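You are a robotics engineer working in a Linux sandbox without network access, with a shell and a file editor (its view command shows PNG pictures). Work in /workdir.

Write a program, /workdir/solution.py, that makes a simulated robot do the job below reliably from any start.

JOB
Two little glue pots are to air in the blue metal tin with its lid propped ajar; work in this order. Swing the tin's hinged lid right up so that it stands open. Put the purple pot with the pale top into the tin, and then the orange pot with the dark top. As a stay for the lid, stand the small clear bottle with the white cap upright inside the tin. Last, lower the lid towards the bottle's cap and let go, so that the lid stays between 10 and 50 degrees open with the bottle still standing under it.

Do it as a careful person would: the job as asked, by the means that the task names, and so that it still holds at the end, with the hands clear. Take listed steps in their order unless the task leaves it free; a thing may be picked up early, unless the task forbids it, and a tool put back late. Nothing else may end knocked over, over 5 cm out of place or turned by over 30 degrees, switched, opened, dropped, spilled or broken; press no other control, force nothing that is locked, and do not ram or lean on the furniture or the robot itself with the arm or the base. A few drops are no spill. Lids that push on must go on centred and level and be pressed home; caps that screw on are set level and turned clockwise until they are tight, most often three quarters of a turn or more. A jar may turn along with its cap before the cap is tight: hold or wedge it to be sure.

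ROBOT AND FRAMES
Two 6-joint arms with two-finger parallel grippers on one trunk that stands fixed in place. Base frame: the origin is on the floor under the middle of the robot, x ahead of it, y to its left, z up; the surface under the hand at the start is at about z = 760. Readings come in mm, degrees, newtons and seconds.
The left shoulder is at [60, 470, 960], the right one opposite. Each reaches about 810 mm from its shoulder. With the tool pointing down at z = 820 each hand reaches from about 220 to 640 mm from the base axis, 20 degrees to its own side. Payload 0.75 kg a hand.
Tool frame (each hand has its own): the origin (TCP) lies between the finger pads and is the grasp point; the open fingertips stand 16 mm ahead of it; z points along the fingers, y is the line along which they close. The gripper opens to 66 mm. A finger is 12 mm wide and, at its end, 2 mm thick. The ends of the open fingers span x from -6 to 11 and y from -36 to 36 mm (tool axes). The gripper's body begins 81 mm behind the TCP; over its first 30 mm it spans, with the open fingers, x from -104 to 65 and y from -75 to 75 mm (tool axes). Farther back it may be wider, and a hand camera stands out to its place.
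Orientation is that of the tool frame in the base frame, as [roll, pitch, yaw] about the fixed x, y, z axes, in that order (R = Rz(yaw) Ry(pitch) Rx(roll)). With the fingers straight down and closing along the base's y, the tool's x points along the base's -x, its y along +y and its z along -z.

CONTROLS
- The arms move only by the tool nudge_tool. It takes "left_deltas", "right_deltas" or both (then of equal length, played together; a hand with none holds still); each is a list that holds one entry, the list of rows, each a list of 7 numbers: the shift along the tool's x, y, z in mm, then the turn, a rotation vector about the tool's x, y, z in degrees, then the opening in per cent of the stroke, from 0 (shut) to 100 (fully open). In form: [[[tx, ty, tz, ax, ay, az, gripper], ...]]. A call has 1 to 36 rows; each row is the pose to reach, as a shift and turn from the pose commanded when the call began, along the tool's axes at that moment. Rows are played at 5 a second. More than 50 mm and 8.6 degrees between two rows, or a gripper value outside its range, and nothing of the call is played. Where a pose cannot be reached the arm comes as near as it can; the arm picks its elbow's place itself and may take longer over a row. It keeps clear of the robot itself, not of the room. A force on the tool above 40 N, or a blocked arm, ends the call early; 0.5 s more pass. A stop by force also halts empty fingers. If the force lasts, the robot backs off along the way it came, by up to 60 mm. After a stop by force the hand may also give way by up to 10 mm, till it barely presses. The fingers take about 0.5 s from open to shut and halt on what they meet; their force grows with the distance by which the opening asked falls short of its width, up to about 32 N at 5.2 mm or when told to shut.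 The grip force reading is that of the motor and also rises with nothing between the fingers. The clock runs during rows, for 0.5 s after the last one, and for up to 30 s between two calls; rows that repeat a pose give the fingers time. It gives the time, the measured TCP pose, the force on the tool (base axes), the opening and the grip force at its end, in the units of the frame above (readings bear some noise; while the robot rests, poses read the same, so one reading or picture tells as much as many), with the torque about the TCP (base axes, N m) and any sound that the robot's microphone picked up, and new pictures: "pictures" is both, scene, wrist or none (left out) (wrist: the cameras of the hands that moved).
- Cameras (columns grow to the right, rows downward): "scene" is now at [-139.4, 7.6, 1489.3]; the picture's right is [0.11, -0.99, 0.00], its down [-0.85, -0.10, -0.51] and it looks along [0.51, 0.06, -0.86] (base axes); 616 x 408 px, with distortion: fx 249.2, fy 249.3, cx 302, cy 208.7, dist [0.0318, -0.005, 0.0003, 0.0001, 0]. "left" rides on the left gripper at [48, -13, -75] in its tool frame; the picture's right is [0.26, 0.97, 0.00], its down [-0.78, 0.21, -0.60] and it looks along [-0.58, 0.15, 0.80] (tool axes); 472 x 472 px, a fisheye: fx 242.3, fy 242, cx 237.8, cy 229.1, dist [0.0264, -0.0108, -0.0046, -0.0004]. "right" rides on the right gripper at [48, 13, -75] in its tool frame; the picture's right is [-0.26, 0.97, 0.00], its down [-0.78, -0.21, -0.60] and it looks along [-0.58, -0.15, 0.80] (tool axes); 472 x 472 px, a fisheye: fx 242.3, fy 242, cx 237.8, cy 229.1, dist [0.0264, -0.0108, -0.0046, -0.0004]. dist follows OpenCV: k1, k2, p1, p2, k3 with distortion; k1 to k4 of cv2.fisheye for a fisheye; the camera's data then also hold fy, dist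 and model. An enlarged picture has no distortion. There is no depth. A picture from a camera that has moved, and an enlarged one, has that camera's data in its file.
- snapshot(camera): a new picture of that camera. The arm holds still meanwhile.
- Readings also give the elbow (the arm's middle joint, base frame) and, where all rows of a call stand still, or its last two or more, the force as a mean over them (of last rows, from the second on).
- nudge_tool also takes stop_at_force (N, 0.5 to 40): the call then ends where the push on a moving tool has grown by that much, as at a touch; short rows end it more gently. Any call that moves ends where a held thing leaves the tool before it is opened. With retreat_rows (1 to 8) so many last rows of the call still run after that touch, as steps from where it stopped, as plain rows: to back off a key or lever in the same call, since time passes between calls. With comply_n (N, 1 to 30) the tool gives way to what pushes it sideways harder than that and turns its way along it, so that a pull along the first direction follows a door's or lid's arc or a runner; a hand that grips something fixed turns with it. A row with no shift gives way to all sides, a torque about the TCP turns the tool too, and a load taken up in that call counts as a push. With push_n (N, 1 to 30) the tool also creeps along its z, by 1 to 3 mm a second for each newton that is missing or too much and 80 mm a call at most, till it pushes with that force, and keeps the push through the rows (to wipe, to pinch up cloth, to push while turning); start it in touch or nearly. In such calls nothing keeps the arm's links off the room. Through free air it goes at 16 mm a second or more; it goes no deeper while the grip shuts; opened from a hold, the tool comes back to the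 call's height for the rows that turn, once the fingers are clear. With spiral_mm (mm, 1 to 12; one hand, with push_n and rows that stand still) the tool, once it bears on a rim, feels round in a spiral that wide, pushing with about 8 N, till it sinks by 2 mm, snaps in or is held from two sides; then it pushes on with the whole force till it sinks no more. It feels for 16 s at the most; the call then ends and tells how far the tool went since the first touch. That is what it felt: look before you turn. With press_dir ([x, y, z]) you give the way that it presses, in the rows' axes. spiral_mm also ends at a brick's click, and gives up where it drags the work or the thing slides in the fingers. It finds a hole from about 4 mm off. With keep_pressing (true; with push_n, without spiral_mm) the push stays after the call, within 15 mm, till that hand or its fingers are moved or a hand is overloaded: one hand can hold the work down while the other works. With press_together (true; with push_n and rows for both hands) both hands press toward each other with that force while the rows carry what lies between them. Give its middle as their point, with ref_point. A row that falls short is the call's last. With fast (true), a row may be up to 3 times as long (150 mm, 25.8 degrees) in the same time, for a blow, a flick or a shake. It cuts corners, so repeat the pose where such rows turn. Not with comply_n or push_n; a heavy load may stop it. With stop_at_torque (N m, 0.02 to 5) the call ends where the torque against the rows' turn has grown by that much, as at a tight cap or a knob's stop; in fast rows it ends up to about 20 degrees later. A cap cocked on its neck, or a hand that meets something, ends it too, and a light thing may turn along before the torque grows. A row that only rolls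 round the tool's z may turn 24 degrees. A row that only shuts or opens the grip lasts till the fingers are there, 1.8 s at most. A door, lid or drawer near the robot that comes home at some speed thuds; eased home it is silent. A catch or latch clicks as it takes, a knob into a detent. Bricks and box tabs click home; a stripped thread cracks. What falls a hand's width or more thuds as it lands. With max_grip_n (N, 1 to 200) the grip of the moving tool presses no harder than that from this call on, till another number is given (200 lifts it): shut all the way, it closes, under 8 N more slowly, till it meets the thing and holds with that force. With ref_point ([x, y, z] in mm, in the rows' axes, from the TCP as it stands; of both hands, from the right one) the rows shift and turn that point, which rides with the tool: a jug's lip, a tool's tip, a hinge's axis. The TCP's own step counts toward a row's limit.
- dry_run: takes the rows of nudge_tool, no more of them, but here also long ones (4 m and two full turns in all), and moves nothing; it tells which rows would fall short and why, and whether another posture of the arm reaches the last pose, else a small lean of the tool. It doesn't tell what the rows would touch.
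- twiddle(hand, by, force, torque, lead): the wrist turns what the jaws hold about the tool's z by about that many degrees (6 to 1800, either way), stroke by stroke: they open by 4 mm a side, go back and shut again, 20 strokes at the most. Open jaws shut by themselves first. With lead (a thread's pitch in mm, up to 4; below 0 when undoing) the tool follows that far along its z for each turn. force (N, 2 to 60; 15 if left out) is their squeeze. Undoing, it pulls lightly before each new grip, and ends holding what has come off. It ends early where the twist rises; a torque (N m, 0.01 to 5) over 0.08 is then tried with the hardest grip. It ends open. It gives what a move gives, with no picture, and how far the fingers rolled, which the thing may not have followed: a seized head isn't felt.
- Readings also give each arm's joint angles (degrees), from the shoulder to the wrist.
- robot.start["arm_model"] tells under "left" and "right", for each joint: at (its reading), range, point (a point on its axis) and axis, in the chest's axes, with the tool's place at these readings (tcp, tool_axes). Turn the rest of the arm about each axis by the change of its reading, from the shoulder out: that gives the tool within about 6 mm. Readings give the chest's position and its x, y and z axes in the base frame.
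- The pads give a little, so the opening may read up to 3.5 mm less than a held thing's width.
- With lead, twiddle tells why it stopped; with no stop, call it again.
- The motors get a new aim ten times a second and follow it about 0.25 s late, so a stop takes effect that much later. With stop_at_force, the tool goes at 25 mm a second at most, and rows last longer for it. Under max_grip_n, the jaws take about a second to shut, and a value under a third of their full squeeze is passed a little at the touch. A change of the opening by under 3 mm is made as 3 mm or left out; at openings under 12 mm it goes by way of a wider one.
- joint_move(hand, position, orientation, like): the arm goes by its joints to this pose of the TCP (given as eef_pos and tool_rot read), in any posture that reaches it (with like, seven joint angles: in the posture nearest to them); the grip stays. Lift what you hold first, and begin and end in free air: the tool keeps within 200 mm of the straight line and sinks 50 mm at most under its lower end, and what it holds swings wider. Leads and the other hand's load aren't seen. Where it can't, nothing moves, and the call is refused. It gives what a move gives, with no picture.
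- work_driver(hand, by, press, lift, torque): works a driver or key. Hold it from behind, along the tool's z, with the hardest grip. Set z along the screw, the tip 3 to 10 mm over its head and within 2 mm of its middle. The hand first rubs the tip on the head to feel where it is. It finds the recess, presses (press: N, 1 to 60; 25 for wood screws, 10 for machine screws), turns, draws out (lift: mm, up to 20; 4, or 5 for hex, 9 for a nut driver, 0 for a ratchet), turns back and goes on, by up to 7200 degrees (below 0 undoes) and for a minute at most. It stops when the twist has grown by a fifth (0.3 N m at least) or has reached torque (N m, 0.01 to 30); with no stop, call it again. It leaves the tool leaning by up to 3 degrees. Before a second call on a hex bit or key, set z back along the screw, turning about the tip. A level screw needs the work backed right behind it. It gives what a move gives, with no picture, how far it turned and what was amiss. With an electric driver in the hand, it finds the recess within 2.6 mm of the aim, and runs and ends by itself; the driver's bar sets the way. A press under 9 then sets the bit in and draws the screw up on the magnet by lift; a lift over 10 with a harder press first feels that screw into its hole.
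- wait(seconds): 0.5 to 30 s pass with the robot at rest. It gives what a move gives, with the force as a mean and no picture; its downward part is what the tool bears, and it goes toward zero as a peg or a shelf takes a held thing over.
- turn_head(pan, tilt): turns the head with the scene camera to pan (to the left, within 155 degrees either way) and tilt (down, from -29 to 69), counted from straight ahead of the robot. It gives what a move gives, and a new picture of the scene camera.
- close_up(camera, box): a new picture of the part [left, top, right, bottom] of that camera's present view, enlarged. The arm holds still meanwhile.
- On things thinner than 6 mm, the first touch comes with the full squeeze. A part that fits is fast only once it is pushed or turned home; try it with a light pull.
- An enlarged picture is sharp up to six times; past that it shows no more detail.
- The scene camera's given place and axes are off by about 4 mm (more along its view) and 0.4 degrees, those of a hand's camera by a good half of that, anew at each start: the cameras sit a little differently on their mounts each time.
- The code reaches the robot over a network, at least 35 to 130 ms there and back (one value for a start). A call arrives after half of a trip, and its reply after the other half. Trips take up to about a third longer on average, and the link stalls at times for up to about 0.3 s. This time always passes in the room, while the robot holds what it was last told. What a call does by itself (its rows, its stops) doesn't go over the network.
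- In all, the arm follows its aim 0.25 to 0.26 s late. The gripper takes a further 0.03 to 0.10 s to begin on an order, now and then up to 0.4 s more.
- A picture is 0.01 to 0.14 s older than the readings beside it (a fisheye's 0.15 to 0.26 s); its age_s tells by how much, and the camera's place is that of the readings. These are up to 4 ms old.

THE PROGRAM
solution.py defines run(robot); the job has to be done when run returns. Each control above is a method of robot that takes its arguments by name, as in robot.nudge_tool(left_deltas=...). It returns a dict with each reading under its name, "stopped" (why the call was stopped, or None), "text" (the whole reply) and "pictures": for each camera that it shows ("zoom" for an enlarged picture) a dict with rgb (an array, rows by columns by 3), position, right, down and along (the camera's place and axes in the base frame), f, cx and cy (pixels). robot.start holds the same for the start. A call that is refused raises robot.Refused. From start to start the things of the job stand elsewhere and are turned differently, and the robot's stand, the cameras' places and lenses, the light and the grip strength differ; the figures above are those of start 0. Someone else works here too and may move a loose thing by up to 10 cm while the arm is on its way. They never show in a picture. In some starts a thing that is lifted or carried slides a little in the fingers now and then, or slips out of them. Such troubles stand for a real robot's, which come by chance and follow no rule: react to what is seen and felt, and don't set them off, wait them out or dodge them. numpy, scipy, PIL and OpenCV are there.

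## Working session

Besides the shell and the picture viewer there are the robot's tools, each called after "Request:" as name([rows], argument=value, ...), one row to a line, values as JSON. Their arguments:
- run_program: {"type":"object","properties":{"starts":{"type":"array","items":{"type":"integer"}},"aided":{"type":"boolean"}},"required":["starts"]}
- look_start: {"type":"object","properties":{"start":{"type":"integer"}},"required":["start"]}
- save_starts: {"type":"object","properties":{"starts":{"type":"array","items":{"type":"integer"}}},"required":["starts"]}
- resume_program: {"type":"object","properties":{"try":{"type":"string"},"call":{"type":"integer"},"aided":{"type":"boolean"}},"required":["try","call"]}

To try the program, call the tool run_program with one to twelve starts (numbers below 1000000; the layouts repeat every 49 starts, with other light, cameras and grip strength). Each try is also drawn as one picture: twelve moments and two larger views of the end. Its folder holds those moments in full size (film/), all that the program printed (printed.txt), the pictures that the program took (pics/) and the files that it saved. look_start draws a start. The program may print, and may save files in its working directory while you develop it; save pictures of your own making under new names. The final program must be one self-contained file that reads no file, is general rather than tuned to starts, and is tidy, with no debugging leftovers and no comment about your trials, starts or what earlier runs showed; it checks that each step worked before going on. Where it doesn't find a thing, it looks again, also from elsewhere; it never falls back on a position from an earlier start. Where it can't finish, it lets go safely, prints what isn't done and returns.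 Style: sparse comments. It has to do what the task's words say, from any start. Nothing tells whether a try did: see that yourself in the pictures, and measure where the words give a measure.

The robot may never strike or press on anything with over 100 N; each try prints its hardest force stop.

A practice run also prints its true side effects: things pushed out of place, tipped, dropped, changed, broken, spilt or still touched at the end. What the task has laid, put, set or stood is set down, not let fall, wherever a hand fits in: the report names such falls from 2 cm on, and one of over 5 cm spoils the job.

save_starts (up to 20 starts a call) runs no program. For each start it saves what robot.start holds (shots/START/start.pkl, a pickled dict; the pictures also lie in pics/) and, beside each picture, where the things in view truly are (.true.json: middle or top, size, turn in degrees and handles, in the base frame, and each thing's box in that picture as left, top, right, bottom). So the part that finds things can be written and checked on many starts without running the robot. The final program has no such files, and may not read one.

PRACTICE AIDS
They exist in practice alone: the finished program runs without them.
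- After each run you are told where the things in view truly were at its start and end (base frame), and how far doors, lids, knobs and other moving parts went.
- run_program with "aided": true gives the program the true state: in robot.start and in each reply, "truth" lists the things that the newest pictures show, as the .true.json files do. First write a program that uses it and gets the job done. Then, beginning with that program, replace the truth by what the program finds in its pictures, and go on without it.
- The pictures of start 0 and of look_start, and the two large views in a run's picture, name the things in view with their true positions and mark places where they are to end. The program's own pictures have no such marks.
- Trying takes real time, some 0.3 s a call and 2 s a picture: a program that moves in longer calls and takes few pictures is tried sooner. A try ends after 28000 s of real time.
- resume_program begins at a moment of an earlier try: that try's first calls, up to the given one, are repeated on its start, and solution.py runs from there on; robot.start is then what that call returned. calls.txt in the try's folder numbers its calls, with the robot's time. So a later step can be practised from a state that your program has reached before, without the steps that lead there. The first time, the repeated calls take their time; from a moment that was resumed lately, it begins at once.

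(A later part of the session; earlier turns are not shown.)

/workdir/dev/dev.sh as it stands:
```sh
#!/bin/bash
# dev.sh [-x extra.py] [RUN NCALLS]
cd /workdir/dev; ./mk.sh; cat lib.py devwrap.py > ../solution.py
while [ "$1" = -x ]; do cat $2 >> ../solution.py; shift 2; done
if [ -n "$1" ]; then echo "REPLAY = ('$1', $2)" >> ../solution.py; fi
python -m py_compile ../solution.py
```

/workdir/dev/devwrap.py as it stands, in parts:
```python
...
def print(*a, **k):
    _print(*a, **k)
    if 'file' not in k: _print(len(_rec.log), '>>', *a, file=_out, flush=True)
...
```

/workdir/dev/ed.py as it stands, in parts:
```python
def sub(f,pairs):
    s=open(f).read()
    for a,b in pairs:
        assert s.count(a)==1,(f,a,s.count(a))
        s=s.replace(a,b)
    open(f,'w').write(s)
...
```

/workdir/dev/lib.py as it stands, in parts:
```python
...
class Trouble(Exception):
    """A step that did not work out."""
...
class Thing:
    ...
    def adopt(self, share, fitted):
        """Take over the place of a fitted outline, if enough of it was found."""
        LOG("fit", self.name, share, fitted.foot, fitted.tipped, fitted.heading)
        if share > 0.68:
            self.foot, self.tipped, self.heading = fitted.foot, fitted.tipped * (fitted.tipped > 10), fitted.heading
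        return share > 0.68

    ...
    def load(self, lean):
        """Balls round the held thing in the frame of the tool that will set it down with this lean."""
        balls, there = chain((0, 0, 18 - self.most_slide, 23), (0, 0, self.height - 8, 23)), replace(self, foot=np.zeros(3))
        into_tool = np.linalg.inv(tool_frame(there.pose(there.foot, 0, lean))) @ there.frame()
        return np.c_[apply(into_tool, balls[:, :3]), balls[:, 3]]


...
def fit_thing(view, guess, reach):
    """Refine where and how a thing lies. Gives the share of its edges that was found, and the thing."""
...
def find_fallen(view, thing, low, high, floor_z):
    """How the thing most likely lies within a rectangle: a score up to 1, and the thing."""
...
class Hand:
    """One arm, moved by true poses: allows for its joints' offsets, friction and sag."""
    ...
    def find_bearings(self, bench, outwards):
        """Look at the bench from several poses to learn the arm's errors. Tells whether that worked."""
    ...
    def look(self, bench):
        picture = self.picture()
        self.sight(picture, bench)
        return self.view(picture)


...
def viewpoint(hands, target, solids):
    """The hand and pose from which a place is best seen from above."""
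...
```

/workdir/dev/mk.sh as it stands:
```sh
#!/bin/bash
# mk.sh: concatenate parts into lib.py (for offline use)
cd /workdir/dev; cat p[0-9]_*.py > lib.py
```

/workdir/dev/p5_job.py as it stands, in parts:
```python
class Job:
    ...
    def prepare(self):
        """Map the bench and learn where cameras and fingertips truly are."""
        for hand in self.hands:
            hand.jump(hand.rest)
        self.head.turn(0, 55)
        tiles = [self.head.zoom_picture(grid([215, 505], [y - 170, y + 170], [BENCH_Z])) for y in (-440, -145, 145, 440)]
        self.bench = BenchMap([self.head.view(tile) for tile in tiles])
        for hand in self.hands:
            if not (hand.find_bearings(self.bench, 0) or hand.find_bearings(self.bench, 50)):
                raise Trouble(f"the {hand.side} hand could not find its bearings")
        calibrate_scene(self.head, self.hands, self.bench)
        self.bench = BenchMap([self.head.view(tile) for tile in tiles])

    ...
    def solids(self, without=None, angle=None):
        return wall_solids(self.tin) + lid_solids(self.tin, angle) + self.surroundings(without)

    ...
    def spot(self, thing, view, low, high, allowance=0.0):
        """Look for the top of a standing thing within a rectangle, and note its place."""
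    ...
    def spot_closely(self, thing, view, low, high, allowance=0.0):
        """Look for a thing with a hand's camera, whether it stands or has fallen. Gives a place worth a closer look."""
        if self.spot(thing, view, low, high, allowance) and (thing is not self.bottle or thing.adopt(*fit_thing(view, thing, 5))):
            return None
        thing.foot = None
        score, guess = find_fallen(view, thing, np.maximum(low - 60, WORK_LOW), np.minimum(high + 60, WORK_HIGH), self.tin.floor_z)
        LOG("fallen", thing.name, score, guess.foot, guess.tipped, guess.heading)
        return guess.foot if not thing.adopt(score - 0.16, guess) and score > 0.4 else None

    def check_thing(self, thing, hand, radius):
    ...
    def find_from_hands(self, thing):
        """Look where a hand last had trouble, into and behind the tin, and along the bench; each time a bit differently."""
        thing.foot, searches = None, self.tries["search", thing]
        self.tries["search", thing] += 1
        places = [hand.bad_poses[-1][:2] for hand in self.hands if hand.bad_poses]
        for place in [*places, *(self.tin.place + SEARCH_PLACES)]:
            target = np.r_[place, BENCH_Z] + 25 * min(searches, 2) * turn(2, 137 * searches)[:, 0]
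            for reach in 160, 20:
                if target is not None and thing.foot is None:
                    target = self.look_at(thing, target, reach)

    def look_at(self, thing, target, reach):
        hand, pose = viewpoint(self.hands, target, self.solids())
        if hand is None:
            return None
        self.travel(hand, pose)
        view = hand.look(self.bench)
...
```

```bash
cd /workdir/dev; cat ed.py; mkdir -p bak030; cp p[1-5]_*.py bak030/; python - <<'E'
from ed import sub
sub('p5_job.py',[
('''        for hand in self.hands:
            if not (hand.find_bearings(self.bench, 0) or hand.find_bearings(self.bench, 50)):
                raise Trouble(f"the {hand.side} hand could not find its bearings")
''','''        self.hands = [hand for hand in self.hands if any(hand.find_bearings(self.bench, outwards) for outwards in (0, 50))]
        if not self.hands:
            raise Trouble("neither hand could find its bearings")
'''),
('''            return None
        thing.foot = None
        score, guess = find_fallen(''','''            return None
        leads = [thing.foot] if self.spot(thing, view, low, high, 0.12) else []
        thing.foot = None
        score, guess = find_fallen('''),
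('''        return guess.foot if not thing.adopt(score - 0.16, guess) and score > 0.4 else None
''','''        return leads + [guess.foot] * (not thing.adopt(score - 0.16, guess) and score > 0.4)
'''),
('''fit_thing(view, thing, 5))):
            return None
''','''fit_thing(view, thing, 5))):
            return []
'''),
('''whether it stands or has fallen. Gives a place worth a closer look."""''','''whether it stands or has fallen. Gives places worth a closer look."""'''),
('''        """Look where a hand last had trouble, into and behind the tin, and along the bench; each time a bit differently."""
        thing.foot, searches = None, self.tries["search", thing]
        self.tries["search", thing] += 1
        places = [hand.bad_poses[-1][:2] for hand in self.hands if hand.bad_poses]
''','''        """Look where it was, where a hand had trouble, in and round the tin, and along the bench; each time a bit differently."""
        places = [] if thing.foot is None else [thing.foot[:2]]
        places += [hand.bad_poses[-1][:2] for hand in self.hands if hand.bad_poses]
        thing.foot, searches = None, self.tries["search", thing]
        self.tries["search", thing] += 1
'''),
('''            for reach in 160, 20:
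                if target is not None and thing.foot is None:
                    target = self.look_at(thing, target, reach)

    def look_at(self, thing, target, reach):
        hand, pose = viewpoint(self.hands, target, self.solids())
        if hand is None:
            return None
''','''            for lead in self.look_for(thing, target, 160):
                self.look_for(thing, lead, 20)

    def look_for(self, thing, target, reach):
        """Look at a place from a hand, unless the thing has been found. Gives places worth a closer look."""
        if thing.foot is not None:
            return []
        hand, pose = viewpoint(self.hands, target, self.solids())
        if hand is None:
            return []
'''),
])
E
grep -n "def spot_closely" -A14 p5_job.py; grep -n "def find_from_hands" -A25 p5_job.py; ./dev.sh
```

```text
def sub(f,pairs):
    s=open(f).read()
    for a,b in pairs:
        assert s.count(a)==1,(f,a,s.count(a))
        s=s.replace(a,b)
    open(f,'w').write(s)
def between(f,a,b):
    s=open(f).read(); i=s.index(a); return s[i:s.index(b,i)] if b else s[i:]
132:    def spot_closely(self, thing, view, low, high, allowance=0.0):
133-        """Look for a thing with a hand's camera, whether it stands or has fallen. Gives places worth a closer look."""
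134-        if self.spot(thing, view, low, high, allowance) and (thing is not self.bottle or thing.adopt(*fit_thing(view, thing, 5))):
135-            return []
136-        leads = [thing.foot] if self.spot(thing, view, low, high, 0.12) else []
137-        thing.foot = None
138-        score, guess = find_fallen(view, thing, np.maximum(low - 60, WORK_LOW), np.minimum(high + 60, WORK_HIGH), self.tin.floor_z)
139-        LOG("fallen", thing.name, score, guess.foot, guess.tipped, guess.heading)
140-        return leads + [guess.foot] * (not thing.adopt(score - 0.16, guess) and score > 0.4)
141-
142-    def check_thing(self, thing, hand, radius):
143-        """Measure a thing afresh from a hand's camera."""
144-        before, view = copy(thing), hand.look(self.bench)
145-        if not ((thing.tipped or thing is self.bottle) and thing.adopt(*fit_thing(view, thing, radius / 2 + 2))):
146-            self.spot_closely(thing, view, before.foot[:2] - radius, before.foot[:2] + radius, 0.2)
165:    def find_from_hands(self, thing):
166-        """Look where it was, where a hand had trouble, in and round the tin, and along the bench; each time a bit differently."""
167-        places = [] if thing.foot is None else [thing.foot[:2]]
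168-        places += [hand.bad_poses[-1][:2] for hand in self.hands if hand.bad_poses]
169-        thing.foot, searches = None, self.tries["search", thing]
170-        self.tries["search", thing] += 1
171-        for place in [*places, *(self.tin.place + SEARCH_PLACES)]:
172-            target = np.r_[place, BENCH_Z] + 25 * min(searches, 2) * turn(2, 137 * searches)[:, 0]
173-            for lead in self.look_for(thing, target, 160):
174-                self.look_for(thing, lead, 20)
175-
176-    def look_for(self, thing, target, reach):
177-        """Look at a place from a hand, unless the thing has been found. Gives places worth a closer look."""
178-        if thing.foot is not None:
179-            return []
180-        hand, pose = viewpoint(self.hands, target, self.solids())
181-        if hand is None:
182-            return []
183-        self.travel(hand, pose)
184-        view = hand.look(self.bench)
185-        self.travel(hand, hand.rest)
186-        return self.spot_closely(thing, view, target[:2] - reach, target[:2] + reach)
187-
188-    def survey(self):
189-        """Find the tin, and those things that the scene camera can tell something new about."""
190-        self.find_tin()
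```

```bash
cd /workdir/dev; python - <<'E'
from ed import sub
sub('p5_job.py',[
('''        return leads + [guess.foot] * (not thing.adopt(score - 0.16, guess) and score > 0.4)
''','''        return leads + [guess.foot] if not thing.adopt(score - 0.16, guess) and score > 0.4 else leads
'''),
])
E
./dev.sh; cat ../runs/0[23]*/log.txt | grep -E 'spot (purple|orange) pot' | awk '{print $3, int($5*10)/10, $NF}' | sort | uniq -c
```

```text
     29 orange 0.2 False
      2 orange 0.2 True
     15 orange 0.3 False
      8 orange 0.4 False
      5 orange 0.5 False
     10 orange 0.6 False
      6 orange 0.7 False
     55 orange 0.8 False
    391 orange 0.9 False
    289 orange 1 False
     28 purple 0.2 False
      2 purple 0.2 True
     20 purple 0.3 False
     27 purple 0.3 True
      9 purple 0.4 False
     10 purple 0.4 True
      3 purple 0.5 False
      4 purple 0.6 False
     11 purple 0.7 False
     81 purple 0.8 False
    509 purple 0.9 False
     12 purple 1 False
```

Request:
run_program(starts=[1022,595,424,425,426,427,428,429,430,431,432,433], aided=true)

```text
start 1022: the program ran to its end; ended at 606 s after 238 calls; force stops 0; side effects: none; picture: runs/039_start1022/film.png
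truly, at the start (base frame, mm): cash tin lid middle [442.0, -187.0, 832.0], turned to -0.0 degrees (shut 0.0, open 105.0); uv glue pot middle [402.0, -441.0, 769.0], turned 160.0 degrees; cash tin middle [442.0, -188.0, 795.0], turned -178.0 degrees; frame glue pot middle [427.0, -355.0, 769.0], turned 54.0 degrees; alcohol bottle middle [399.0, 86.0, 808.0], turned 73.0 degrees; uv curing lamp plug middle [565.0, 470.0, 802.0], turned 90.0 degrees; opening pick middle [401.0, 600.0, 760.0], turned 90.0 degrees; wireless charging pad plug middle [565.0, 320.0, 802.0], turned 90.0 degrees; nylon spudger middle [330.0, 600.0, 762.0], turned 90.0 degrees; ultrasonic bath plug middle [565.0, 660.0, 802.0], turned 90.0 degrees; opening pick middle [401.0, 660.0, 760.0], turned 90.0 degrees; steel screw dish middle [550.0, -450.0, 767.0], turned 90.0 degrees; uv curing lamp cord middle [637.0, 435.0, 778.0]; ultrasonic bath cord middle [649.0, 622.0, 777.0]
truly, at the end (base frame, mm): cash tin lid middle [441.0, -192.0, 858.0], turned to 16.8 degrees (shut 0.0, open 105.0); cash tin middle [441.0, -190.0, 795.0], turned -178.0 degrees; frame glue pot middle [375.0, -175.0, 773.0], turned 129.0 degrees; alcohol bottle middle [459.0, -156.0, 812.0], turned 73.0 degrees; nylon spudger middle [330.0, 600.0, 762.0], turned 90.0 degrees; opening pick middle [401.0, 600.0, 760.0], turned 90.0 degrees; opening pick middle [401.0, 660.0, 760.0], turned 90.0 degrees; uv curing lamp plug middle [565.0, 470.0, 802.0], turned 90.0 degrees; ultrasonic bath plug middle [565.0, 660.0, 802.0], turned 90.0 degrees; steel screw dish middle [550.0, -450.0, 767.0], turned 90.0 degrees; wireless charging pad plug middle [565.0, 320.0, 802.0], turned 90.0 degrees
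truly, parts that move: cash tin lid turns from 0 (shut) to 105 (open) degrees: -0 at the start, -0 to 105 on the way, 16.8 at the end; parts box lid turns from 0 (shut) to 150 (open) degrees: -0 at the start, -0 to -0 on the way, -0 at the end; blower bulb slides from 0 (shut) to 14 (open) mm: -0 at the start, -0 to -0 on the way, -0 at the end; purple tweezers leg turns from 0 (shut) to 1 (open) degrees: -0 at the start, -0 to -0 on the way, -0 at the end; parts box latch turns from 0 (shut) to 80 (open) degrees: -0 at the start, -0 to -0 on the way, -0 at the end
Done: the lid rests on the bottle, 16 degrees open.

start 595: the program ran to its end; ended at 362 s after 172 calls; force stops 0; side effects: none; picture: runs/039_start595/film.png
truly, at the start (base frame, mm): cash tin lid middle [429.0, -28.0, 832.0], turned to -0.0 degrees (shut 0.0, open 105.0); uv glue pot middle [421.0, -211.0, 769.0], turned -61.0 degrees; cash tin middle [429.0, -27.0, 795.0], turned -12.0 degrees; frame glue pot middle [479.0, -333.0, 769.0], turned -94.0 degrees; alcohol bottle middle [382.0, 131.0, 808.0], turned -9.0 degrees; lid middle [382.0, 131.0, 852.0], turned -9.0 degrees; steel screw dish middle [550.0, -400.0, 767.0], turned 90.0 degrees
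truly, at the end (base frame, mm): cash tin lid middle [430.0, -22.0, 868.0], turned to 24.2 degrees (shut 0.0, open 105.0); uv glue pot middle [429.0, -28.0, 773.0], turned -77.0 degrees; cash tin middle [428.0, -29.0, 795.0], turned -12.0 degrees; frame glue pot middle [489.0, -59.0, 773.0], turned -80.0 degrees; alcohol bottle middle [364.0, -12.0, 812.0], turned 4.0 degrees; nylon spudger middle [330.0, 650.0, 762.0], turned 90.0 degrees; opening pick middle [402.0, 650.0, 760.0], turned 90.0 degrees; uv curing lamp plug middle [565.0, 520.0, 802.0], turned 90.0 degrees; opening pick middle [402.0, 710.0, 760.0], turned 90.0 degrees; wireless charging pad plug middle [565.0, 370.0, 802.0], turned 90.0 degrees; steel screw dish middle [550.0, -400.0, 767.0], turned 90.0 degrees; ultrasonic bath plug middle [565.0, 710.0, 802.0], turned 90.0 degrees
truly, parts that move: cash tin lid turns from 0 (shut) to 105 (open) degrees: -0 at the start, -0 to 105 on the way, 24.2 at the end; parts box lid turns from 0 (shut) to 150 (open) degrees: -0 at the start, -0 to -0 on the way, -0 at the end; purple tweezers leg turns from 0 (shut) to 1 (open) degrees: -0 at the start, -0 to -0 on the way, -0 at the end; curing lamp lid turns from 0 (shut) to 105 (open) degrees: -0 at the start, -0 to -0 on the way, -0 at the end; black swivel cap turns from 0 (shut) to 360 (open) degrees: -2.8 at the start, -2.8 to -2.8 on the way, -2.8 at the end; blower bulb slides from 0 (shut) to 14 (open) mm: -0 at the start, -0 to -0 on the way, -0 at the end; steel tweezers leg turns from 0 (shut) to 1 (open) degrees: -0 at the start, -0 to -0 on the way, -0 at the end
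Done: the lid rests on the bottle, 24 degrees open.

start 424: the program ran to its end; ended at 379 s after 170 calls; force stops 0; side effects: none; picture: runs/039_start424/film.png
truly, at the start (base frame, mm): cash tin lid middle [429.0, -183.0, 832.0], turned to -0.0 degrees (shut 0.0, open 105.0); uv glue pot middle [326.0, -468.0, 769.0], turned -69.0 degrees; cash tin middle [429.0, -184.0, 795.0], turned 165.0 degrees; frame glue pot middle [389.0, -455.0, 769.0], turned 88.0 degrees; alcohol bottle middle [411.0, 27.0, 808.0], turned -61.0 degrees; nylon spudger middle [330.0, 550.0, 762.0], turned 90.0 degrees; opening pick middle [402.0, 550.0, 760.0], turned 90.0 degrees; opening pick middle [402.0, 610.0, 760.0], turned 90.0 degrees; uv curing lamp plug middle [565.0, 420.0, 802.0], turned 90.0 degrees
truly, at the end (base frame, mm): cash tin lid middle [427.0, -187.0, 857.0], turned to 16.5 degrees (shut 0.0, open 105.0); cash tin middle [428.0, -184.0, 795.0], turned 165.0 degrees; frame glue pot middle [389.0, -172.0, 773.0], turned 102.0 degrees; alcohol bottle middle [437.0, -150.0, 812.0], turned -60.0 degrees; nylon spudger middle [330.0, 550.0, 762.0], turned 90.0 degrees; opening pick middle [402.0, 550.0, 760.0], turned 90.0 degrees; opening pick middle [402.0, 610.0, 760.0], turned 90.0 degrees; uv curing lamp plug middle [565.0, 420.0, 802.0], turned 90.0 degrees; ultrasonic bath plug middle [565.0, 610.0, 802.0], turned 90.0 degrees; steel screw dish middle [550.0, -500.0, 767.0], turned 90.0 degrees; glue spreader middle [430.0, 760.0, 763.0], turned 90.0 degrees
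truly, parts that move: cash tin lid turns from 0 (shut) to 105 (open) degrees: -0 at the start, -0 to 105 on the way, 16.5 at the end; parts box lid turns from 0 (shut) to 150 (open) degrees: -0 at the start, -0 to -0 on the way, -0 at the end; purple tweezers leg turns from 0 (shut) to 1 (open) degrees: -0 at the start, -0 to -0 on the way, -0 at the end; blower bulb slides from 0 (shut) to 14 (open) mm: -0 at the start, -0 to -0 on the way, -0 at the end; black swivel cap turns from 0 (shut) to 360 (open) degrees: -2.8 at the start, -2.8 to -2.8 on the way, -2.8 at the end
Trying to put the bottle into the tin: the bottle is not where it should be.
Done: the lid rests on the bottle, 16 degrees open.

start 425: the program ran to its end; ended at 355 s after 161 calls; force stops 0; side effects: none; picture: runs/039_start425/film.png
truly, at the start (base frame, mm): cash tin lid middle [443.0, 3.0, 832.0], turned to -0.0 degrees (shut 0.0, open 105.0); uv glue pot middle [345.0, -349.0, 769.0], turned 172.0 degrees; cash tin middle [442.0, 3.0, 795.0], turned 103.0 degrees; frame glue pot middle [344.0, -277.0, 769.0], turned 58.0 degrees; alcohol bottle middle [408.0, 177.0, 808.0], turned -51.0 degrees; lid middle [408.0, 177.0, 852.0], turned -51.0 degrees
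truly, at the end (base frame, mm): cash tin lid middle [427.0, -7.0, 861.0], turned to 19.5 degrees (shut 0.0, open 105.0); uv glue pot middle [444.0, -71.0, 773.0], turned -173.0 degrees; cash tin middle [431.0, -6.0, 795.0], turned 102.0 degrees; frame glue pot middle [431.0, -7.0, 773.0], turned 104.0 degrees; alcohol bottle middle [430.0, 82.0, 812.0], turned -66.0 degrees; nylon spudger middle [330.0, 700.0, 762.0], turned 90.0 degrees; uv curing lamp plug middle [565.0, 570.0, 802.0], turned 90.0 degrees; wireless charging pad plug middle [565.0, 420.0, 802.0], turned 90.0 degrees; opening pick middle [402.0, 700.0, 760.0], turned 90.0 degrees; opening pick middle [402.0, 760.0, 760.0], turned 90.0 degrees; steel screw dish middle [550.0, -350.0, 767.0], turned 90.0 degrees
truly, parts that move: cash tin lid turns from 0 (shut) to 105 (open) degrees: -0 at the start, -0 to 105 on the way, 19.5 at the end; parts box lid turns from 0 (shut) to 150 (open) degrees: -0 at the start, -0 to -0 on the way, -0 at the end; blower bulb slides from 0 (shut) to 14 (open) mm: -0 at the start, -0 to -0 on the way, -0 at the end; steel tweezers leg turns from 0 (shut) to 1 (open) degrees: -0 at the start, -0 to -0 on the way, -0 at the end; purple tweezers leg turns from 0 (shut) to 1 (open) degrees: -0 at the start, -0 to -0 on the way, -0 at the end; black swivel cap turns from 0 (shut) to 360 (open) degrees: -2.8 at the start, -2.8 to -2.8 on the way, -2.8 at the end
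Done: the lid rests on the bottle, 19 degrees open.

start 426: the program ran to its end; ended at 316 s after 147 calls; force stops 0; side effects: none; picture: runs/039_start426/film.png
truly, at the start (base frame, mm): cash tin lid middle [414.0, -42.0, 832.0], turned to -0.0 degrees (shut 0.0, open 105.0); uv glue pot middle [313.0, -221.0, 769.0], turned -133.0 degrees; cash tin middle [415.0, -42.0, 795.0], turned -87.0 degrees; frame glue pot middle [394.0, -409.0, 769.0], turned 12.0 degrees; alcohol bottle middle [396.0, 135.0, 808.0], turned 16.0 degrees; lid middle [396.0, 135.0, 852.0], turned 16.0 degrees; steel screw dish middle [550.0, -400.0, 767.0], turned 90.0 degrees; screen heating plate plug middle [565.0, 220.0, 802.0], turned 90.0 degrees
truly, at the end (base frame, mm): cash tin lid middle [418.0, -42.0, 861.0], turned to 19.3 degrees (shut 0.0, open 105.0); uv glue pot middle [417.0, -44.0, 773.0], turned -118.0 degrees; cash tin middle [414.0, -42.0, 795.0], turned -87.0 degrees; frame glue pot middle [400.0, -87.0, 773.0], turned 28.0 degrees; alcohol bottle middle [393.0, 23.0, 812.0], turned 17.0 degrees; nylon spudger middle [330.0, 650.0, 762.0], turned 90.0 degrees; opening pick middle [402.0, 650.0, 760.0], turned 90.0 degrees; uv curing lamp plug middle [565.0, 520.0, 802.0], turned 90.0 degrees; opening pick middle [402.0, 710.0, 760.0], turned 90.0 degrees; wireless charging pad plug middle [565.0, 370.0, 802.0], turned 90.0 degrees; steel screw dish middle [550.0, -400.0, 767.0], turned 90.0 degrees; ultrasonic bath plug middle [565.0, 710.0, 802.0], turned 90.0 degrees
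truly, parts that move: cash tin lid turns from 0 (shut) to 105 (open) degrees: -0 at the start, -0 to 105 on the way, 19.3 at the end; parts box lid turns from 0 (shut) to 150 (open) degrees: -0 at the start, -0 to -0 on the way, -0 at the end; purple tweezers leg turns from 0 (shut) to 1 (open) degrees: -0 at the start, -0 to -0 on the way, -0 at the end; blower bulb slides from 0 (shut) to 14 (open) mm: -0 at the start, -0 to -0 on the way, -0 at the end; steel tweezers leg turns from 0 (shut) to 1 (open) degrees: -0 at the start, -0 to -0 on the way, -0 at the end
Done: the lid rests on the bottle, 20 degrees open.

start 427: the program ran to its end; ended at 311 s after 144 calls; force stops 0; side effects: none; picture: runs/039_start427/film.png
truly, at the start (base frame, mm): cash tin lid middle [410.0, -74.0, 832.0], turned to -0.0 degrees (shut 0.0, open 105.0); uv glue pot middle [271.0, -313.0, 769.0], turned -161.0 degrees; cash tin middle [409.0, -73.0, 795.0], turned 61.0 degrees; frame glue pot middle [375.0, -364.0, 769.0], turned -34.0 degrees; alcohol bottle middle [387.0, 112.0, 808.0], turned -122.0 degrees; uv curing lamp plug middle [565.0, 520.0, 802.0], turned 90.0 degrees; wireless charging pad plug middle [565.0, 370.0, 802.0], turned 90.0 degrees; opening pick middle [402.0, 650.0, 760.0], turned 90.0 degrees; nylon spudger middle [330.0, 650.0, 762.0], turned 90.0 degrees; uv curing lamp cord middle [637.0, 484.0, 778.0]; ultrasonic bath plug middle [565.0, 710.0, 802.0], turned 90.0 degrees; lid middle [387.0, 112.0, 852.0], turned -122.0 degrees; opening pick middle [402.0, 710.0, 760.0], turned 90.0 degrees; screen heating plate plug middle [565.0, 220.0, 802.0], turned 90.0 degrees; wireless charging pad cord middle [638.0, 334.0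, 778.0]
truly, at the end (base frame, mm): cash tin lid middle [402.0, -73.0, 861.0], turned to 19.3 degrees (shut 0.0, open 105.0); uv glue pot middle [423.0, -83.0, 773.0], turned -176.0 degrees; cash tin middle [406.0, -75.0, 795.0], turned 61.0 degrees; frame glue pot middle [382.0, -111.0, 773.0], turned -50.0 degrees; alcohol bottle middle [455.0, -23.0, 812.0], turned -124.0 degrees; nylon spudger middle [330.0, 650.0, 762.0], turned 90.0 degrees; opening pick middle [402.0, 650.0, 760.0], turned 90.0 degrees; uv curing lamp plug middle [565.0, 520.0, 802.0], turned 90.0 degrees; wireless charging pad plug middle [565.0, 370.0, 802.0], turned 90.0 degrees; opening pick middle [402.0, 710.0, 760.0], turned 90.0 degrees; steel screw dish middle [550.0, -400.0, 767.0], turned 90.0 degrees; ultrasonic bath plug middle [565.0, 710.0, 802.0], turned 90.0 degrees
truly, parts that move: cash tin lid turns from 0 (shut) to 105 (open) degrees: -0 at the start, -0 to 105 on the way, 19.3 at the end; parts box lid turns from 0 (shut) to 150 (open) degrees: -0 at the start, -0 to -0 on the way, -0 at the end; purple tweezers leg turns from 0 (shut) to 1 (open) degrees: -0 at the start, -0 to -0 on the way, -0 at the end; blower bulb slides from 0 (shut) to 14 (open) mm: -0 at the start, -0 to -0 on the way, -0 at the end; black swivel cap turns from 0 (shut) to 360 (open) degrees: -2.8 at the start, -2.8 to -2.8 on the way, -2.8 at the end
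Done: the lid rests on the bottle, 19 degrees open.

start 428: the program ran to its end; ended at 311 s after 142 calls; force stops 0; side effects: none; picture: runs/039_start428/film.png
truly, at the start (base frame, mm): cash tin lid middle [433.0, -189.0, 832.0], turned to -0.0 degrees (shut 0.0, open 105.0); uv glue pot middle [313.0, -400.0, 769.0], turned 179.0 degrees; cash tin middle [432.0, -190.0, 795.0], turned 115.0 degrees; frame glue pot middle [396.0, -388.0, 769.0], turned 61.0 degrees; alcohol bottle middle [394.0, 84.0, 808.0], turned 34.0 degrees; uv curing lamp plug middle [565.0, 470.0, 802.0], turned 90.0 degrees; wireless charging pad plug middle [565.0, 320.0, 802.0], turned 90.0 degrees; opening pick middle [401.0, 600.0, 760.0], turned 90.0 degrees; nylon spudger middle [330.0, 600.0, 762.0], turned 90.0 degrees; ultrasonic bath plug middle [565.0, 660.0, 802.0], turned 90.0 degrees; opening pick middle [401.0, 660.0, 760.0], turned 90.0 degrees; uv curing lamp cord middle [637.0, 435.0, 778.0]; steel screw dish middle [550.0, -450.0, 767.0], turned 90.0 degrees
truly, at the end (base frame, mm): cash tin lid middle [433.0, -189.0, 857.0], turned to 16.7 degrees (shut 0.0, open 105.0); cash tin middle [436.0, -188.0, 795.0], turned 114.0 degrees; alcohol bottle middle [468.0, -177.0, 812.0], turned 49.0 degrees; nylon spudger middle [330.0, 600.0, 762.0], turned 90.0 degrees; opening pick middle [401.0, 600.0, 760.0], turned 90.0 degrees; opening pick middle [401.0, 660.0, 760.0], turned 90.0 degrees; uv curing lamp plug middle [565.0, 470.0, 802.0], turned 90.0 degrees; ultrasonic bath plug middle [565.0, 660.0, 802.0], turned 90.0 degrees; steel screw dish middle [550.0, -450.0, 767.0], turned 90.0 degrees; wireless charging pad plug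 middle [565.0, 320.0, 802.0], turned 90.0 degrees
truly, parts that move: cash tin lid turns from 0 (shut) to 105 (open) degrees: -0 at the start, -0 to 105 on the way, 16.7 at the end; parts box lid turns from 0 (shut) to 150 (open) degrees: -0 at the start, -0 to -0 on the way, -0 at the end; blower bulb slides from 0 (shut) to 14 (open) mm: -0 at the start, -0 to -0 on the way, -0 at the end; purple tweezers leg turns from 0 (shut) to 1 (open) degrees: -0 at the start, -0 to -0 on the way, -0 at the end
Done: the lid rests on the bottle, 16 degrees open.

start 429: the program ran to its end; ended at 312 s after 143 calls; force stops 0; side effects: none; picture: runs/039_start429/film.png
truly, at the start (base frame, mm): cash tin lid middle [432.0, -63.0, 832.0], turned to -0.0 degrees (shut 0.0, open 105.0); uv glue pot middle [276.0, -267.0, 769.0], turned -117.0 degrees; cash tin middle [433.0, -64.0, 795.0], turned -121.0 degrees; frame glue pot middle [425.0, -276.0, 769.0], turned 138.0 degrees; alcohol bottle middle [402.0, 143.0, 808.0], turned 176.0 degrees; uv curing lamp plug middle [565.0, 520.0, 802.0], turned 90.0 degrees; wireless charging pad plug middle [565.0, 370.0, 802.0], turned 90.0 degrees; opening pick middle [402.0, 650.0, 760.0], turned 90.0 degrees; nylon spudger middle [330.0, 650.0, 762.0], turned 90.0 degrees; uv curing lamp cord middle [637.0, 484.0, 778.0]; lid middle [402.0, 143.0, 852.0], turned 176.0 degrees; ultrasonic bath plug middle [565.0, 710.0, 802.0], turned 90.0 degrees; opening pick middle [402.0, 710.0, 760.0], turned 90.0 degrees; screen heating plate plug middle [565.0, 220.0, 802.0], turned 90.0 degrees; wireless charging pad cord middle [638.0, 334.0, 778.0]
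truly, at the end (base frame, mm): cash tin lid middle [435.0, -64.0, 858.0], turned to 16.8 degrees (shut 0.0, open 105.0); uv glue pot middle [433.0, -64.0, 773.0], turned -88.0 degrees; cash tin middle [433.0, -63.0, 795.0], turned -121.0 degrees; frame glue pot middle [398.0, -91.0, 773.0], turned 77.0 degrees; alcohol bottle middle [428.0, -8.0, 812.0], turned -169.0 degrees; nylon spudger middle [330.0, 650.0, 762.0], turned 90.0 degrees; opening pick middle [402.0, 650.0, 760.0], turned 90.0 degrees; uv curing lamp plug middle [565.0, 520.0, 802.0], turned 90.0 degrees; opening pick middle [402.0, 710.0, 760.0], turned 90.0 degrees; wireless charging pad plug middle [565.0, 370.0, 802.0], turned 90.0 degrees; steel screw dish middle [550.0, -400.0, 767.0], turned 90.0 degrees
truly, parts that move: cash tin lid turns from 0 (shut) to 105 (open) degrees: -0 at the start, -0 to 105 on the way, 16.8 at the end; parts box lid turns from 0 (shut) to 150 (open) degrees: -0 at the start, -0 to -0 on the way, -0 at the end; blower bulb slides from 0 (shut) to 14 (open) mm: -0 at the start, -0 to -0 on the way, -0 at the end; steel tweezers leg turns from 0 (shut) to 1 (open) degrees: -0 at the start, -0 to -0 on the way, -0 at the end
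Done: the lid rests on the bottle, 17 degrees open.

start 430: the program ran to its end; ended at 387 s after 172 calls; force stops 0; side effects: none; picture: runs/039_start430/film.png
truly, at the start (base frame, mm): cash tin lid middle [416.0, -128.0, 832.0], turned to -0.0 degrees (shut 0.0, open 105.0); uv glue pot middle [334.0, -318.0, 769.0], turned -1.0 degrees; cash tin middle [415.0, -127.0, 795.0], turned 57.0 degrees; frame glue pot middle [369.0, -415.0, 769.0], turned -155.0 degrees; alcohol bottle middle [389.0, 90.0, 808.0], turned 70.0 degrees; nylon spudger middle [330.0, 600.0, 762.0], turned 90.0 degrees; opening pick middle [402.0, 600.0, 760.0], turned 90.0 degrees; uv curing lamp plug middle [565.0, 470.0, 802.0], turned 90.0 degrees
truly, at the end (base frame, mm): cash tin lid middle [409.0, -124.0, 867.0], turned to 23.2 degrees (shut 0.0, open 105.0); uv glue pot middle [418.0, -155.0, 773.0], turned -31.0 degrees; cash tin middle [414.0, -127.0, 795.0], turned 57.0 degrees; frame glue pot middle [377.0, -184.0, 773.0], turned -140.0 degrees; alcohol bottle middle [451.0, -72.0, 812.0], turned 70.0 degrees; nylon spudger middle [330.0, 600.0, 762.0], turned 90.0 degrees; opening pick middle [402.0, 600.0, 760.0], turned 90.0 degrees; opening pick middle [402.0, 660.0, 760.0], turned 90.0 degrees; uv curing lamp plug middle [565.0, 470.0, 802.0], turned 90.0 degrees; steel screw dish middle [550.0, -450.0, 767.0], turned 90.0 degrees; ultrasonic bath plug middle [565.0, 660.0, 802.0], turned 90.0 degrees; wireless charging pad plug middle [565.0, 320.0, 802.0], turned 90.0 degrees
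truly, parts that move: cash tin lid turns from 0 (shut) to 105 (open) degrees: -0 at the start, -0 to 105 on the way, 23.2 at the end; parts box lid turns from 0 (shut) to 150 (open) degrees: -0 at the start, -0 to -0 on the way, -0 at the end; black swivel cap turns from 0 (shut) to 360 (open) degrees: -2.8 at the start, -2.8 to -2.8 on the way, -2.8 at the end; blower bulb slides from 0 (shut) to 14 (open) mm: -0 at the start, -0 to -0 on the way, -0 at the end; purple tweezers leg turns from 0 (shut) to 1 (open) degrees: -0 at the start, -0 to -0 on the way, -0 at the end
Done: the lid rests on the bottle, 23 degrees open.

start 431: the program ran to its end; ended at 356 s after 167 calls; force stops 0; side effects: none; picture: runs/039_start431/film.png
truly, at the start (base frame, mm): cash tin lid middle [459.0, -136.0, 832.0], turned to -0.0 degrees (shut 0.0, open 105.0); uv glue pot middle [314.0, -304.0, 769.0], turned -128.0 degrees; cash tin middle [458.0, -136.0, 795.0], turned 98.0 degrees; frame glue pot middle [322.0, -197.0, 769.0], turned -169.0 degrees; alcohol bottle middle [416.0, 131.0, 808.0], turned 151.0 degrees; lid middle [416.0, 131.0, 852.0], turned 151.0 degrees; steel screw dish middle [550.0, -400.0, 767.0], turned 90.0 degrees; screen heating plate plug middle [565.0, 220.0, 802.0], turned 90.0 degrees
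truly, at the end (base frame, mm): cash tin lid middle [450.0, -138.0, 868.0], turned to 24.0 degrees (shut 0.0, open 105.0); uv glue pot middle [496.0, -153.0, 773.0], turned -113.0 degrees; cash tin middle [457.0, -137.0, 795.0], turned 98.0 degrees; frame glue pot middle [453.0, -117.0, 773.0], turned 177.0 degrees; alcohol bottle middle [443.0, -50.0, 812.0], turned 137.0 degrees; nylon spudger middle [330.0, 650.0, 762.0], turned 90.0 degrees; opening pick middle [402.0, 650.0, 760.0], turned 90.0 degrees; uv curing lamp plug middle [565.0, 520.0, 802.0], turned 90.0 degrees; opening pick middle [402.0, 710.0, 760.0], turned 90.0 degrees; wireless charging pad plug middle [565.0, 370.0, 802.0], turned 90.0 degrees; steel screw dish middle [550.0, -400.0, 767.0], turned 90.0 degrees; ultrasonic bath plug middle [565.0, 710.0, 802.0], turned 90.0 degrees
truly, parts that move: cash tin lid turns from 0 (shut) to 105 (open) degrees: -0 at the start, -0 to 105 on the way, 24 at the end; parts box lid turns from 0 (shut) to 150 (open) degrees: -0 at the start, -0 to -0 on the way, -0 at the end; blower bulb slides from 0 (shut) to 14 (open) mm: -0 at the start, -0 to -0 on the way, -0 at the end; purple tweezers leg turns from 0 (shut) to 1 (open) degrees: -0 at the start, -0 to -0 on the way, -0 at the end; green swivel cap turns from 0 (shut) to 360 (open) degrees: -2.9 at the start, -2.9 to -2.9 on the way, -2.9 at the end; black swivel cap turns from 0 (shut) to 360 (open) degrees: -2.8 at the start, -2.8 to -2.8 on the way, -2.8 at the end
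Done: the lid rests on the bottle, 23 degrees open.

start 432: the program ran to its end; ended at 333 s after 159 calls; force stops 0; side effects: none; picture: runs/039_start432/film.png
truly, at the start (base frame, mm): cash tin lid middle [437.0, -98.0, 832.0], turned to -0.0 degrees (shut 0.0, open 105.0); uv glue pot middle [431.0, -329.0, 769.0], turned -41.0 degrees; cash tin middle [436.0, -98.0, 795.0], turned 95.0 degrees; frame glue pot middle [419.0, -269.0, 769.0], turned 118.0 degrees; alcohol bottle middle [382.0, 141.0, 808.0], turned -37.0 degrees; lid middle [382.0, 141.0, 852.0], turned -37.0 degrees; screen heating plate plug middle [565.0, 220.0, 802.0], turned 90.0 degrees
truly, at the end (base frame, mm): cash tin lid middle [429.0, -98.0, 867.0], turned to 23.3 degrees (shut 0.0, open 105.0); uv glue pot middle [456.0, -117.0, 773.0], turned -91.0 degrees; cash tin middle [436.0, -97.0, 795.0], turned 95.0 degrees; frame glue pot middle [449.0, -51.0, 773.0], turned 99.0 degrees; alcohol bottle middle [428.0, -8.0, 812.0], turned -48.0 degrees; nylon spudger middle [330.0, 650.0, 762.0], turned 90.0 degrees; opening pick middle [402.0, 650.0, 760.0], turned 90.0 degrees; uv curing lamp plug middle [565.0, 520.0, 802.0], turned 90.0 degrees; wireless charging pad plug middle [565.0, 370.0, 802.0], turned 90.0 degrees; opening pick middle [402.0, 710.0, 760.0], turned 90.0 degrees; steel screw dish middle [550.0, -400.0, 767.0], turned 90.0 degrees; ultrasonic bath plug middle [565.0, 710.0, 802.0], turned 90.0 degrees
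truly, parts that move: cash tin lid turns from 0 (shut) to 105 (open) degrees: -0 at the start, -0 to 105 on the way, 23.3 at the end; parts box lid turns from 0 (shut) to 150 (open) degrees: -0 at the start, -0 to -0 on the way, -0 at the end; blower bulb slides from 0 (shut) to 14 (open) mm: -0 at the start, -0 to -0 on the way, -0 at the end; purple tweezers leg turns from 0 (shut) to 1 (open) degrees: -0 at the start, -0 to -0 on the way, -0 at the end; steel tweezers leg turns from 0 (shut) to 1 (open) degrees: -0 at the start, -0 to -0 on the way, -0 at the end; black swivel cap turns from 0 (shut) to 360 (open) degrees: -2.8 at the start, -2.8 to -2.8 on the way, -2.8 at the end
Trying to put the bottle into the tin: the left hand has lost its hold.
Trying to lower the lid onto the bottle: the right hand has lost its hold.
Done: the lid rests on the bottle, 22 degrees open.

start 433: the program ran to its end; ended at 332 s after 147 calls; force stops 0; side effects: none; picture: runs/039_start433/film.png
truly, at the start (base frame, mm): cash tin lid middle [465.0, -112.0, 832.0], turned to -0.0 degrees (shut 0.0, open 105.0); uv glue pot middle [363.0, -434.0, 769.0], turned 48.0 degrees; cash tin middle [465.0, -113.0, 795.0], turned 162.0 degrees; frame glue pot middle [347.0, -350.0, 769.0], turned -77.0 degrees; alcohol bottle middle [415.0, 87.0, 808.0], turned -115.0 degrees; uv curing lamp plug middle [565.0, 470.0, 802.0], turned 90.0 degrees; wireless charging pad plug middle [565.0, 320.0, 802.0], turned 90.0 degrees; opening pick middle [402.0, 600.0, 760.0], turned 90.0 degrees; nylon spudger middle [330.0, 600.0, 762.0], turned 90.0 degrees; ultrasonic bath plug middle [565.0, 660.0, 802.0], turned 90.0 degrees; opening pick middle [402.0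, 660.0, 760.0], turned 90.0 degrees; lid middle [415.0, 87.0, 852.0], turned -115.0 degrees; uv curing lamp cord middle [637.0, 434.0, 778.0]
truly, at the end (base frame, mm): cash tin lid middle [465.0, -117.0, 862.0], turned to 19.8 degrees (shut 0.0, open 105.0); uv glue pot middle [456.0, -70.0, 773.0], turned 62.0 degrees; cash tin middle [466.0, -113.0, 795.0], turned 162.0 degrees; frame glue pot middle [507.0, -127.0, 773.0], turned -62.0 degrees; alcohol bottle middle [409.0, -78.0, 812.0], turned -115.0 degrees; nylon spudger middle [330.0, 600.0, 762.0], turned 90.0 degrees; opening pick middle [402.0, 600.0, 760.0], turned 90.0 degrees; opening pick middle [402.0, 660.0, 760.0], turned 90.0 degrees; uv curing lamp plug middle [565.0, 470.0, 802.0], turned 90.0 degrees; steel screw dish middle [550.0, -450.0, 767.0], turned 90.0 degrees; ultrasonic bath plug middle [565.0, 660.0, 802.0], turned 90.0 degrees; wireless charging pad plug middle [565.0, 320.0, 802.0], turned 90.0 degrees
truly, parts that move: cash tin lid turns from 0 (shut) to 105 (open) degrees: -0 at the start, -0 to 105 on the way, 19.8 at the end; parts box lid turns from 0 (shut) to 150 (open) degrees: -0 at the start, -0 to -0 on the way, -0 at the end; blower bulb slides from 0 (shut) to 14 (open) mm: -0 at the start, -0 to -0 on the way, -0 at the end; purple tweezers leg turns from 0 (shut) to 1 (open) degrees: -0 at the start, -0 to -0 on the way, -0 at the end; steel tweezers leg turns from 0 (shut) to 1 (open) degrees: -0 at the start, -0 to -0 on the way, -0 at the end; black swivel cap turns from 0 (shut) to 360 (open) degrees: -2.8 at the start, -2.8 to -2.8 on the way, -2.8 at the end
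Done: the lid rests on the bottle, 20 degrees open.
```

```bash
cd /workdir/dev; grep -v -E 'spot|sink' ../runs/039_start432/log.txt | tail -48 | cut -c1-260; echo; grep -v -E 'spot|sink' ../runs/039_start424/log.txt | grep -B12 -A8 Trying | cut -c1-220
```

```text
102 NEXT put the bottle into the tin
102 carry bottle left 3.06 [384.4 143.6 821.9 -60.   20.    0. ] [428.4  -7.3 825.9 -90.   20.    0. ] 3 961.57
104 fit bottle 0.94 [382.9 144.7 760. ] 0.00 0.93
106 fit bottle 0.95 [382.3 144.8 760. ] 0.00 2.29
107 at thing [ 0.1  0.4 -0. ]
108   T alcohol bottle [382.0, 141.0, 808.0]  1
108 width 32.50
109   # nudge_tool ['stopped in row 7 (left hand): the held thing left the tool; the commanded pose is now the measured one']
109   T alcohol bottle [383.0, 144.0, 811.0]  2
109 >> Trying to put the bottle into the tin: the left hand has lost its hold.
110   T alcohol bottle [385.0, 145.0, 808.0]  0
115 scene tin Tin(435.8,-95.3,94.7,105.0) 0.98
116 NEXT put the bottle into the tin
116 carry bottle left 3.22 [386.6 147.7 821.9 -90.   20.    0. ] [428.4  -7.3 825.9 -90.   20.    0. ] 4 946.50
118 fit bottle 0.96 [386.1 147.9 760. ] 0.00 -0.12
120 fit bottle 0.97 [385.7 148.5 760. ] 0.00 -0.00
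121 at thing [-0.3  0.6 -0.1]
123   T alcohol bottle [386.0, 145.0, 808.0]  0
123 width 31.80
124   T alcohol bottle [386.0, 170.0, 880.0]  1
125   T alcohol bottle [427.0, -8.0, 924.0]  1
126 wrist tin Tin(435.9,-95.8,94.7,105.0) -0.45 all=0.94
127   T alcohol bottle [427.0, -10.0, 841.0]  0
128   T alcohol bottle [427.0, -9.0, 835.0]  1
129   T alcohol bottle [427.0, -9.0, 830.0]  0
130   T alcohol bottle [428.0, -9.0, 824.0]  1
131   T alcohol bottle [428.0, -9.0, 820.0]  0
132   T alcohol bottle [427.0, -8.0, 814.0]  1
133   T alcohol bottle [428.0, -9.0, 812.0]  0
133 at floor [-0.7  0.4 -1.9] 31.80
137 fit bottle 0.93 [430.   -4.6 764. ] 0.00 -89.92
141 scene tin Tin(435.8,-95.2,94.7,105.0) 0.97
142 NEXT lower the lid onto the bottle
142 swing right -1 0.00 [-20. -20. -20. -20. -20. -20.] 0.62
144 wrist tin Tin(437.5,-94.4,95.2,105.0) -0.63 all=0.87
146 wrist tin Tin(437.3,-94.5,95.2,105.0) -0.21 all=0.88
148 at tab [1.  0.4 0.3]
149   T uv glue pot [455.0, -118.0, 773.0]  0
150   T cash tin lid 51.40
151   # nudge_tool ['stopped in row 13 (right hand): the held thing left the tool; the commanded pose is now the measured one']
151   T cash tin lid 23.30
151   T uv glue pot [456.0, -117.0, 773.0]  0
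151   T cash tin [436.0, -97.0, 795.0] 95.00 0
151   T frame glue pot [449.0, -51.0, 773.0]  0
151   T alcohol bottle [428.0, -8.0, 812.0]  0
151 >> Trying to lower the lid onto the bottle: the right hand has lost its hold.
159 scene tin Tin(439.2,-93.7,94.6,22.0) 0.98
159 >> Done: the lid rests on the bottle, 22 degrees open.

116   T alcohol bottle [436.0, -149.0, 841.0]  0
117   T alcohol bottle [436.0, -151.0, 834.0]  0
118   T alcohol bottle [436.0, -150.0, 830.0]  0
119   T alcohol bottle [436.0, -150.0, 825.0]  0
120   T alcohol bottle [436.0, -151.0, 820.0]  0
121   T alcohol bottle [436.0, -150.0, 816.0]  0
122   T alcohol bottle [437.0, -149.0, 812.0]  0
122 at floor [-0.1 -0.5 -1.5] 31.80
126 fit bottle 0.66 [ 435.2 -149.9  764. ] 0.00 50.94
126 fit bottle 0.67 [ 435.3 -149.8  764. ] 0.00 47.44
126 fallen bottle 0.61 [ 461.7 -153.   764. ] 61.00 252.69
126 fit bottle 0.45 [ 461.7 -153.   764. ] 61.00 252.69
126 >> Trying to put the bottle into the tin: the bottle is not where it should be.
130 scene tin Tin(424.4,-186.6,165.2,105.0) 0.90
132 NEXT put the bottle into the tin
132 carry bottle right 0.37 [ 436.  -146.9  825.    75.     0.     0. ] [ 434.4 -148.6  825.    75.     0.     0. ] 2 937.75
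134 fit bottle 0.83 [ 435.6 -149.8  764. ] 0.00 44.58
137 fit bottle 0.97 [ 434.9 -150.6  764. ] 0.00 47.46
138 at thing [-0.8 -0.4 -0.6]
139   T alcohol bottle [438.0, -149.0, 812.0]  0
139 width 31.80
```

```bash
cd /workdir/dev; python - <<'E'
import pickle,numpy as np
st,log=pickle.load(open('../runs/039_start432/log.pkl','rb'))
for i in (148,149,150,151):
    n,k,r=log[i]
    d=k.get('right_deltas')
    print(i+1,n,len(d[0]) if d else None, r['right_eef_pos'], r['right_grip_width'], r['right_gripper_force'], r['right_force'], r['stopped'])
    if i==150: print(np.round(np.array(d[0]),1)); print(r['text'][:600])
E
grep -l "lower the lid.*lost its hold" ../runs/0[23]*/printed.txt; grep -l "open the lid.*lost its hold" ../runs/0[23]*/printed.txt; ls -d ../runs/0[23]* | wc -l
```

```text
149 nudge_tool 6 [302.7, -110.2, 1017.0] 49.7 13.1 [-0.3, 2.3, -0.2] None
150 nudge_tool 25 [458.0, -96.0, 985.1] 49.7 13.2 [-14.2, -14.3, -3.6] None
151 nudge_tool 15 [512.5, -89.8, 921.9] 12.2 0.0 [-2.5, -2.4, -0.8] stopped in row 13 (right hand): the held thing left the tool; the commanded pose is now the measured one
[[ -3.   -1.5   5.8   0.5   0.2  -0.1   0. ]
 [ -7.    0.2  11.7   0.1  -0.   -0.    0. ]
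 [ -9.9   0.4  17.7   0.    0.   -0.    0. ]
 [-12.7   0.6  23.8   0.    0.   -0.    0. ]
 [-15.3   0.7  30.    0.    0.   -0.1   0. ]
 [-17.7   0.9  36.4   0.    0.   -0.1   0. ]
 [-19.9   1.1  42.8   0.    0.   -0.1   0. ]
 [-21.7   1.2  49.3   0.    0.   -0.1   0. ]
 [-23.4   1.4  55.8   0.    0.   -0.1   0. ]
 [-24.8   1.6  62.5   0.    0.   -0.1   0. ]
 [-25.9   1.8  69.1   0.    0.   -0.2   0. ]
 [-26.8   2.   75.9   0.    0.   -0.2   0. ]
 [-27.3   2.2  82.6   0.    0.1  -0.2   0. ]
 [-27.7   2.4  89.4   0.    0.1  -0.2   0. ]
 [-27.7   2.4  89.4   0.    0.1  -0.2   0. ]]
time_s: 319.0
left_eef_pos: [301.5, 491.6, 1104.9]
left_tool_rot: [-175.9, 1.5, -178.3]
left_force: [0.7, -1.7, -0.8]
left_wrist_torque: [0.04, -0.05, 0.04]
left_grip_width: 66.1
left_gripper_force: 0.0
left_joint angles: [-8.6, -22.2, 0.0, 103.8, 4.3, 97.4, -6.4]
left_elbow: [2.0, 461.0, 1260.1]
right_eef_pos: [512.5, -89.8, 921.9]
right_tool_rot: [-178.2, 20.8, -174.0]
right_force: [-2.5, -2.4, -0.8]
right_wrist_torque: [-0.01, -0.14, 0.03]
right_grip_width: 12.2
right_gripper_force: 0.0
right_joint angles: [44.8, 40.7, 0.0, 57.1, -15.5, 67.7, 43.2]
right_elbow: [231.0, -300.0, 1149.0]
right
152 nudge_tool 6 [513.0, -89.7, 922.1] 47.6 0.0 [1.7, 1.3, -3.3] None
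../runs/022_start241/printed.txt
../runs/039_start432/printed.txt
140
```

```bash
cd /workdir/dev; cat > x_onehand.py <<'E'

_ff = Hand.find_fingertips
def _no_tips(self, pictures):
    bad = 'left' if int(self.robot.start['pictures']['scene']['rgb'].sum()) % 2 else 'right'
    if self.side == bad:
        print('HOOK: no fingertips for', bad)
        return False
    return _ff(self, pictures)
Hand.find_fingertips = _no_tips
E
./dev.sh -x x_onehand.py
```

```text
(no output)
```

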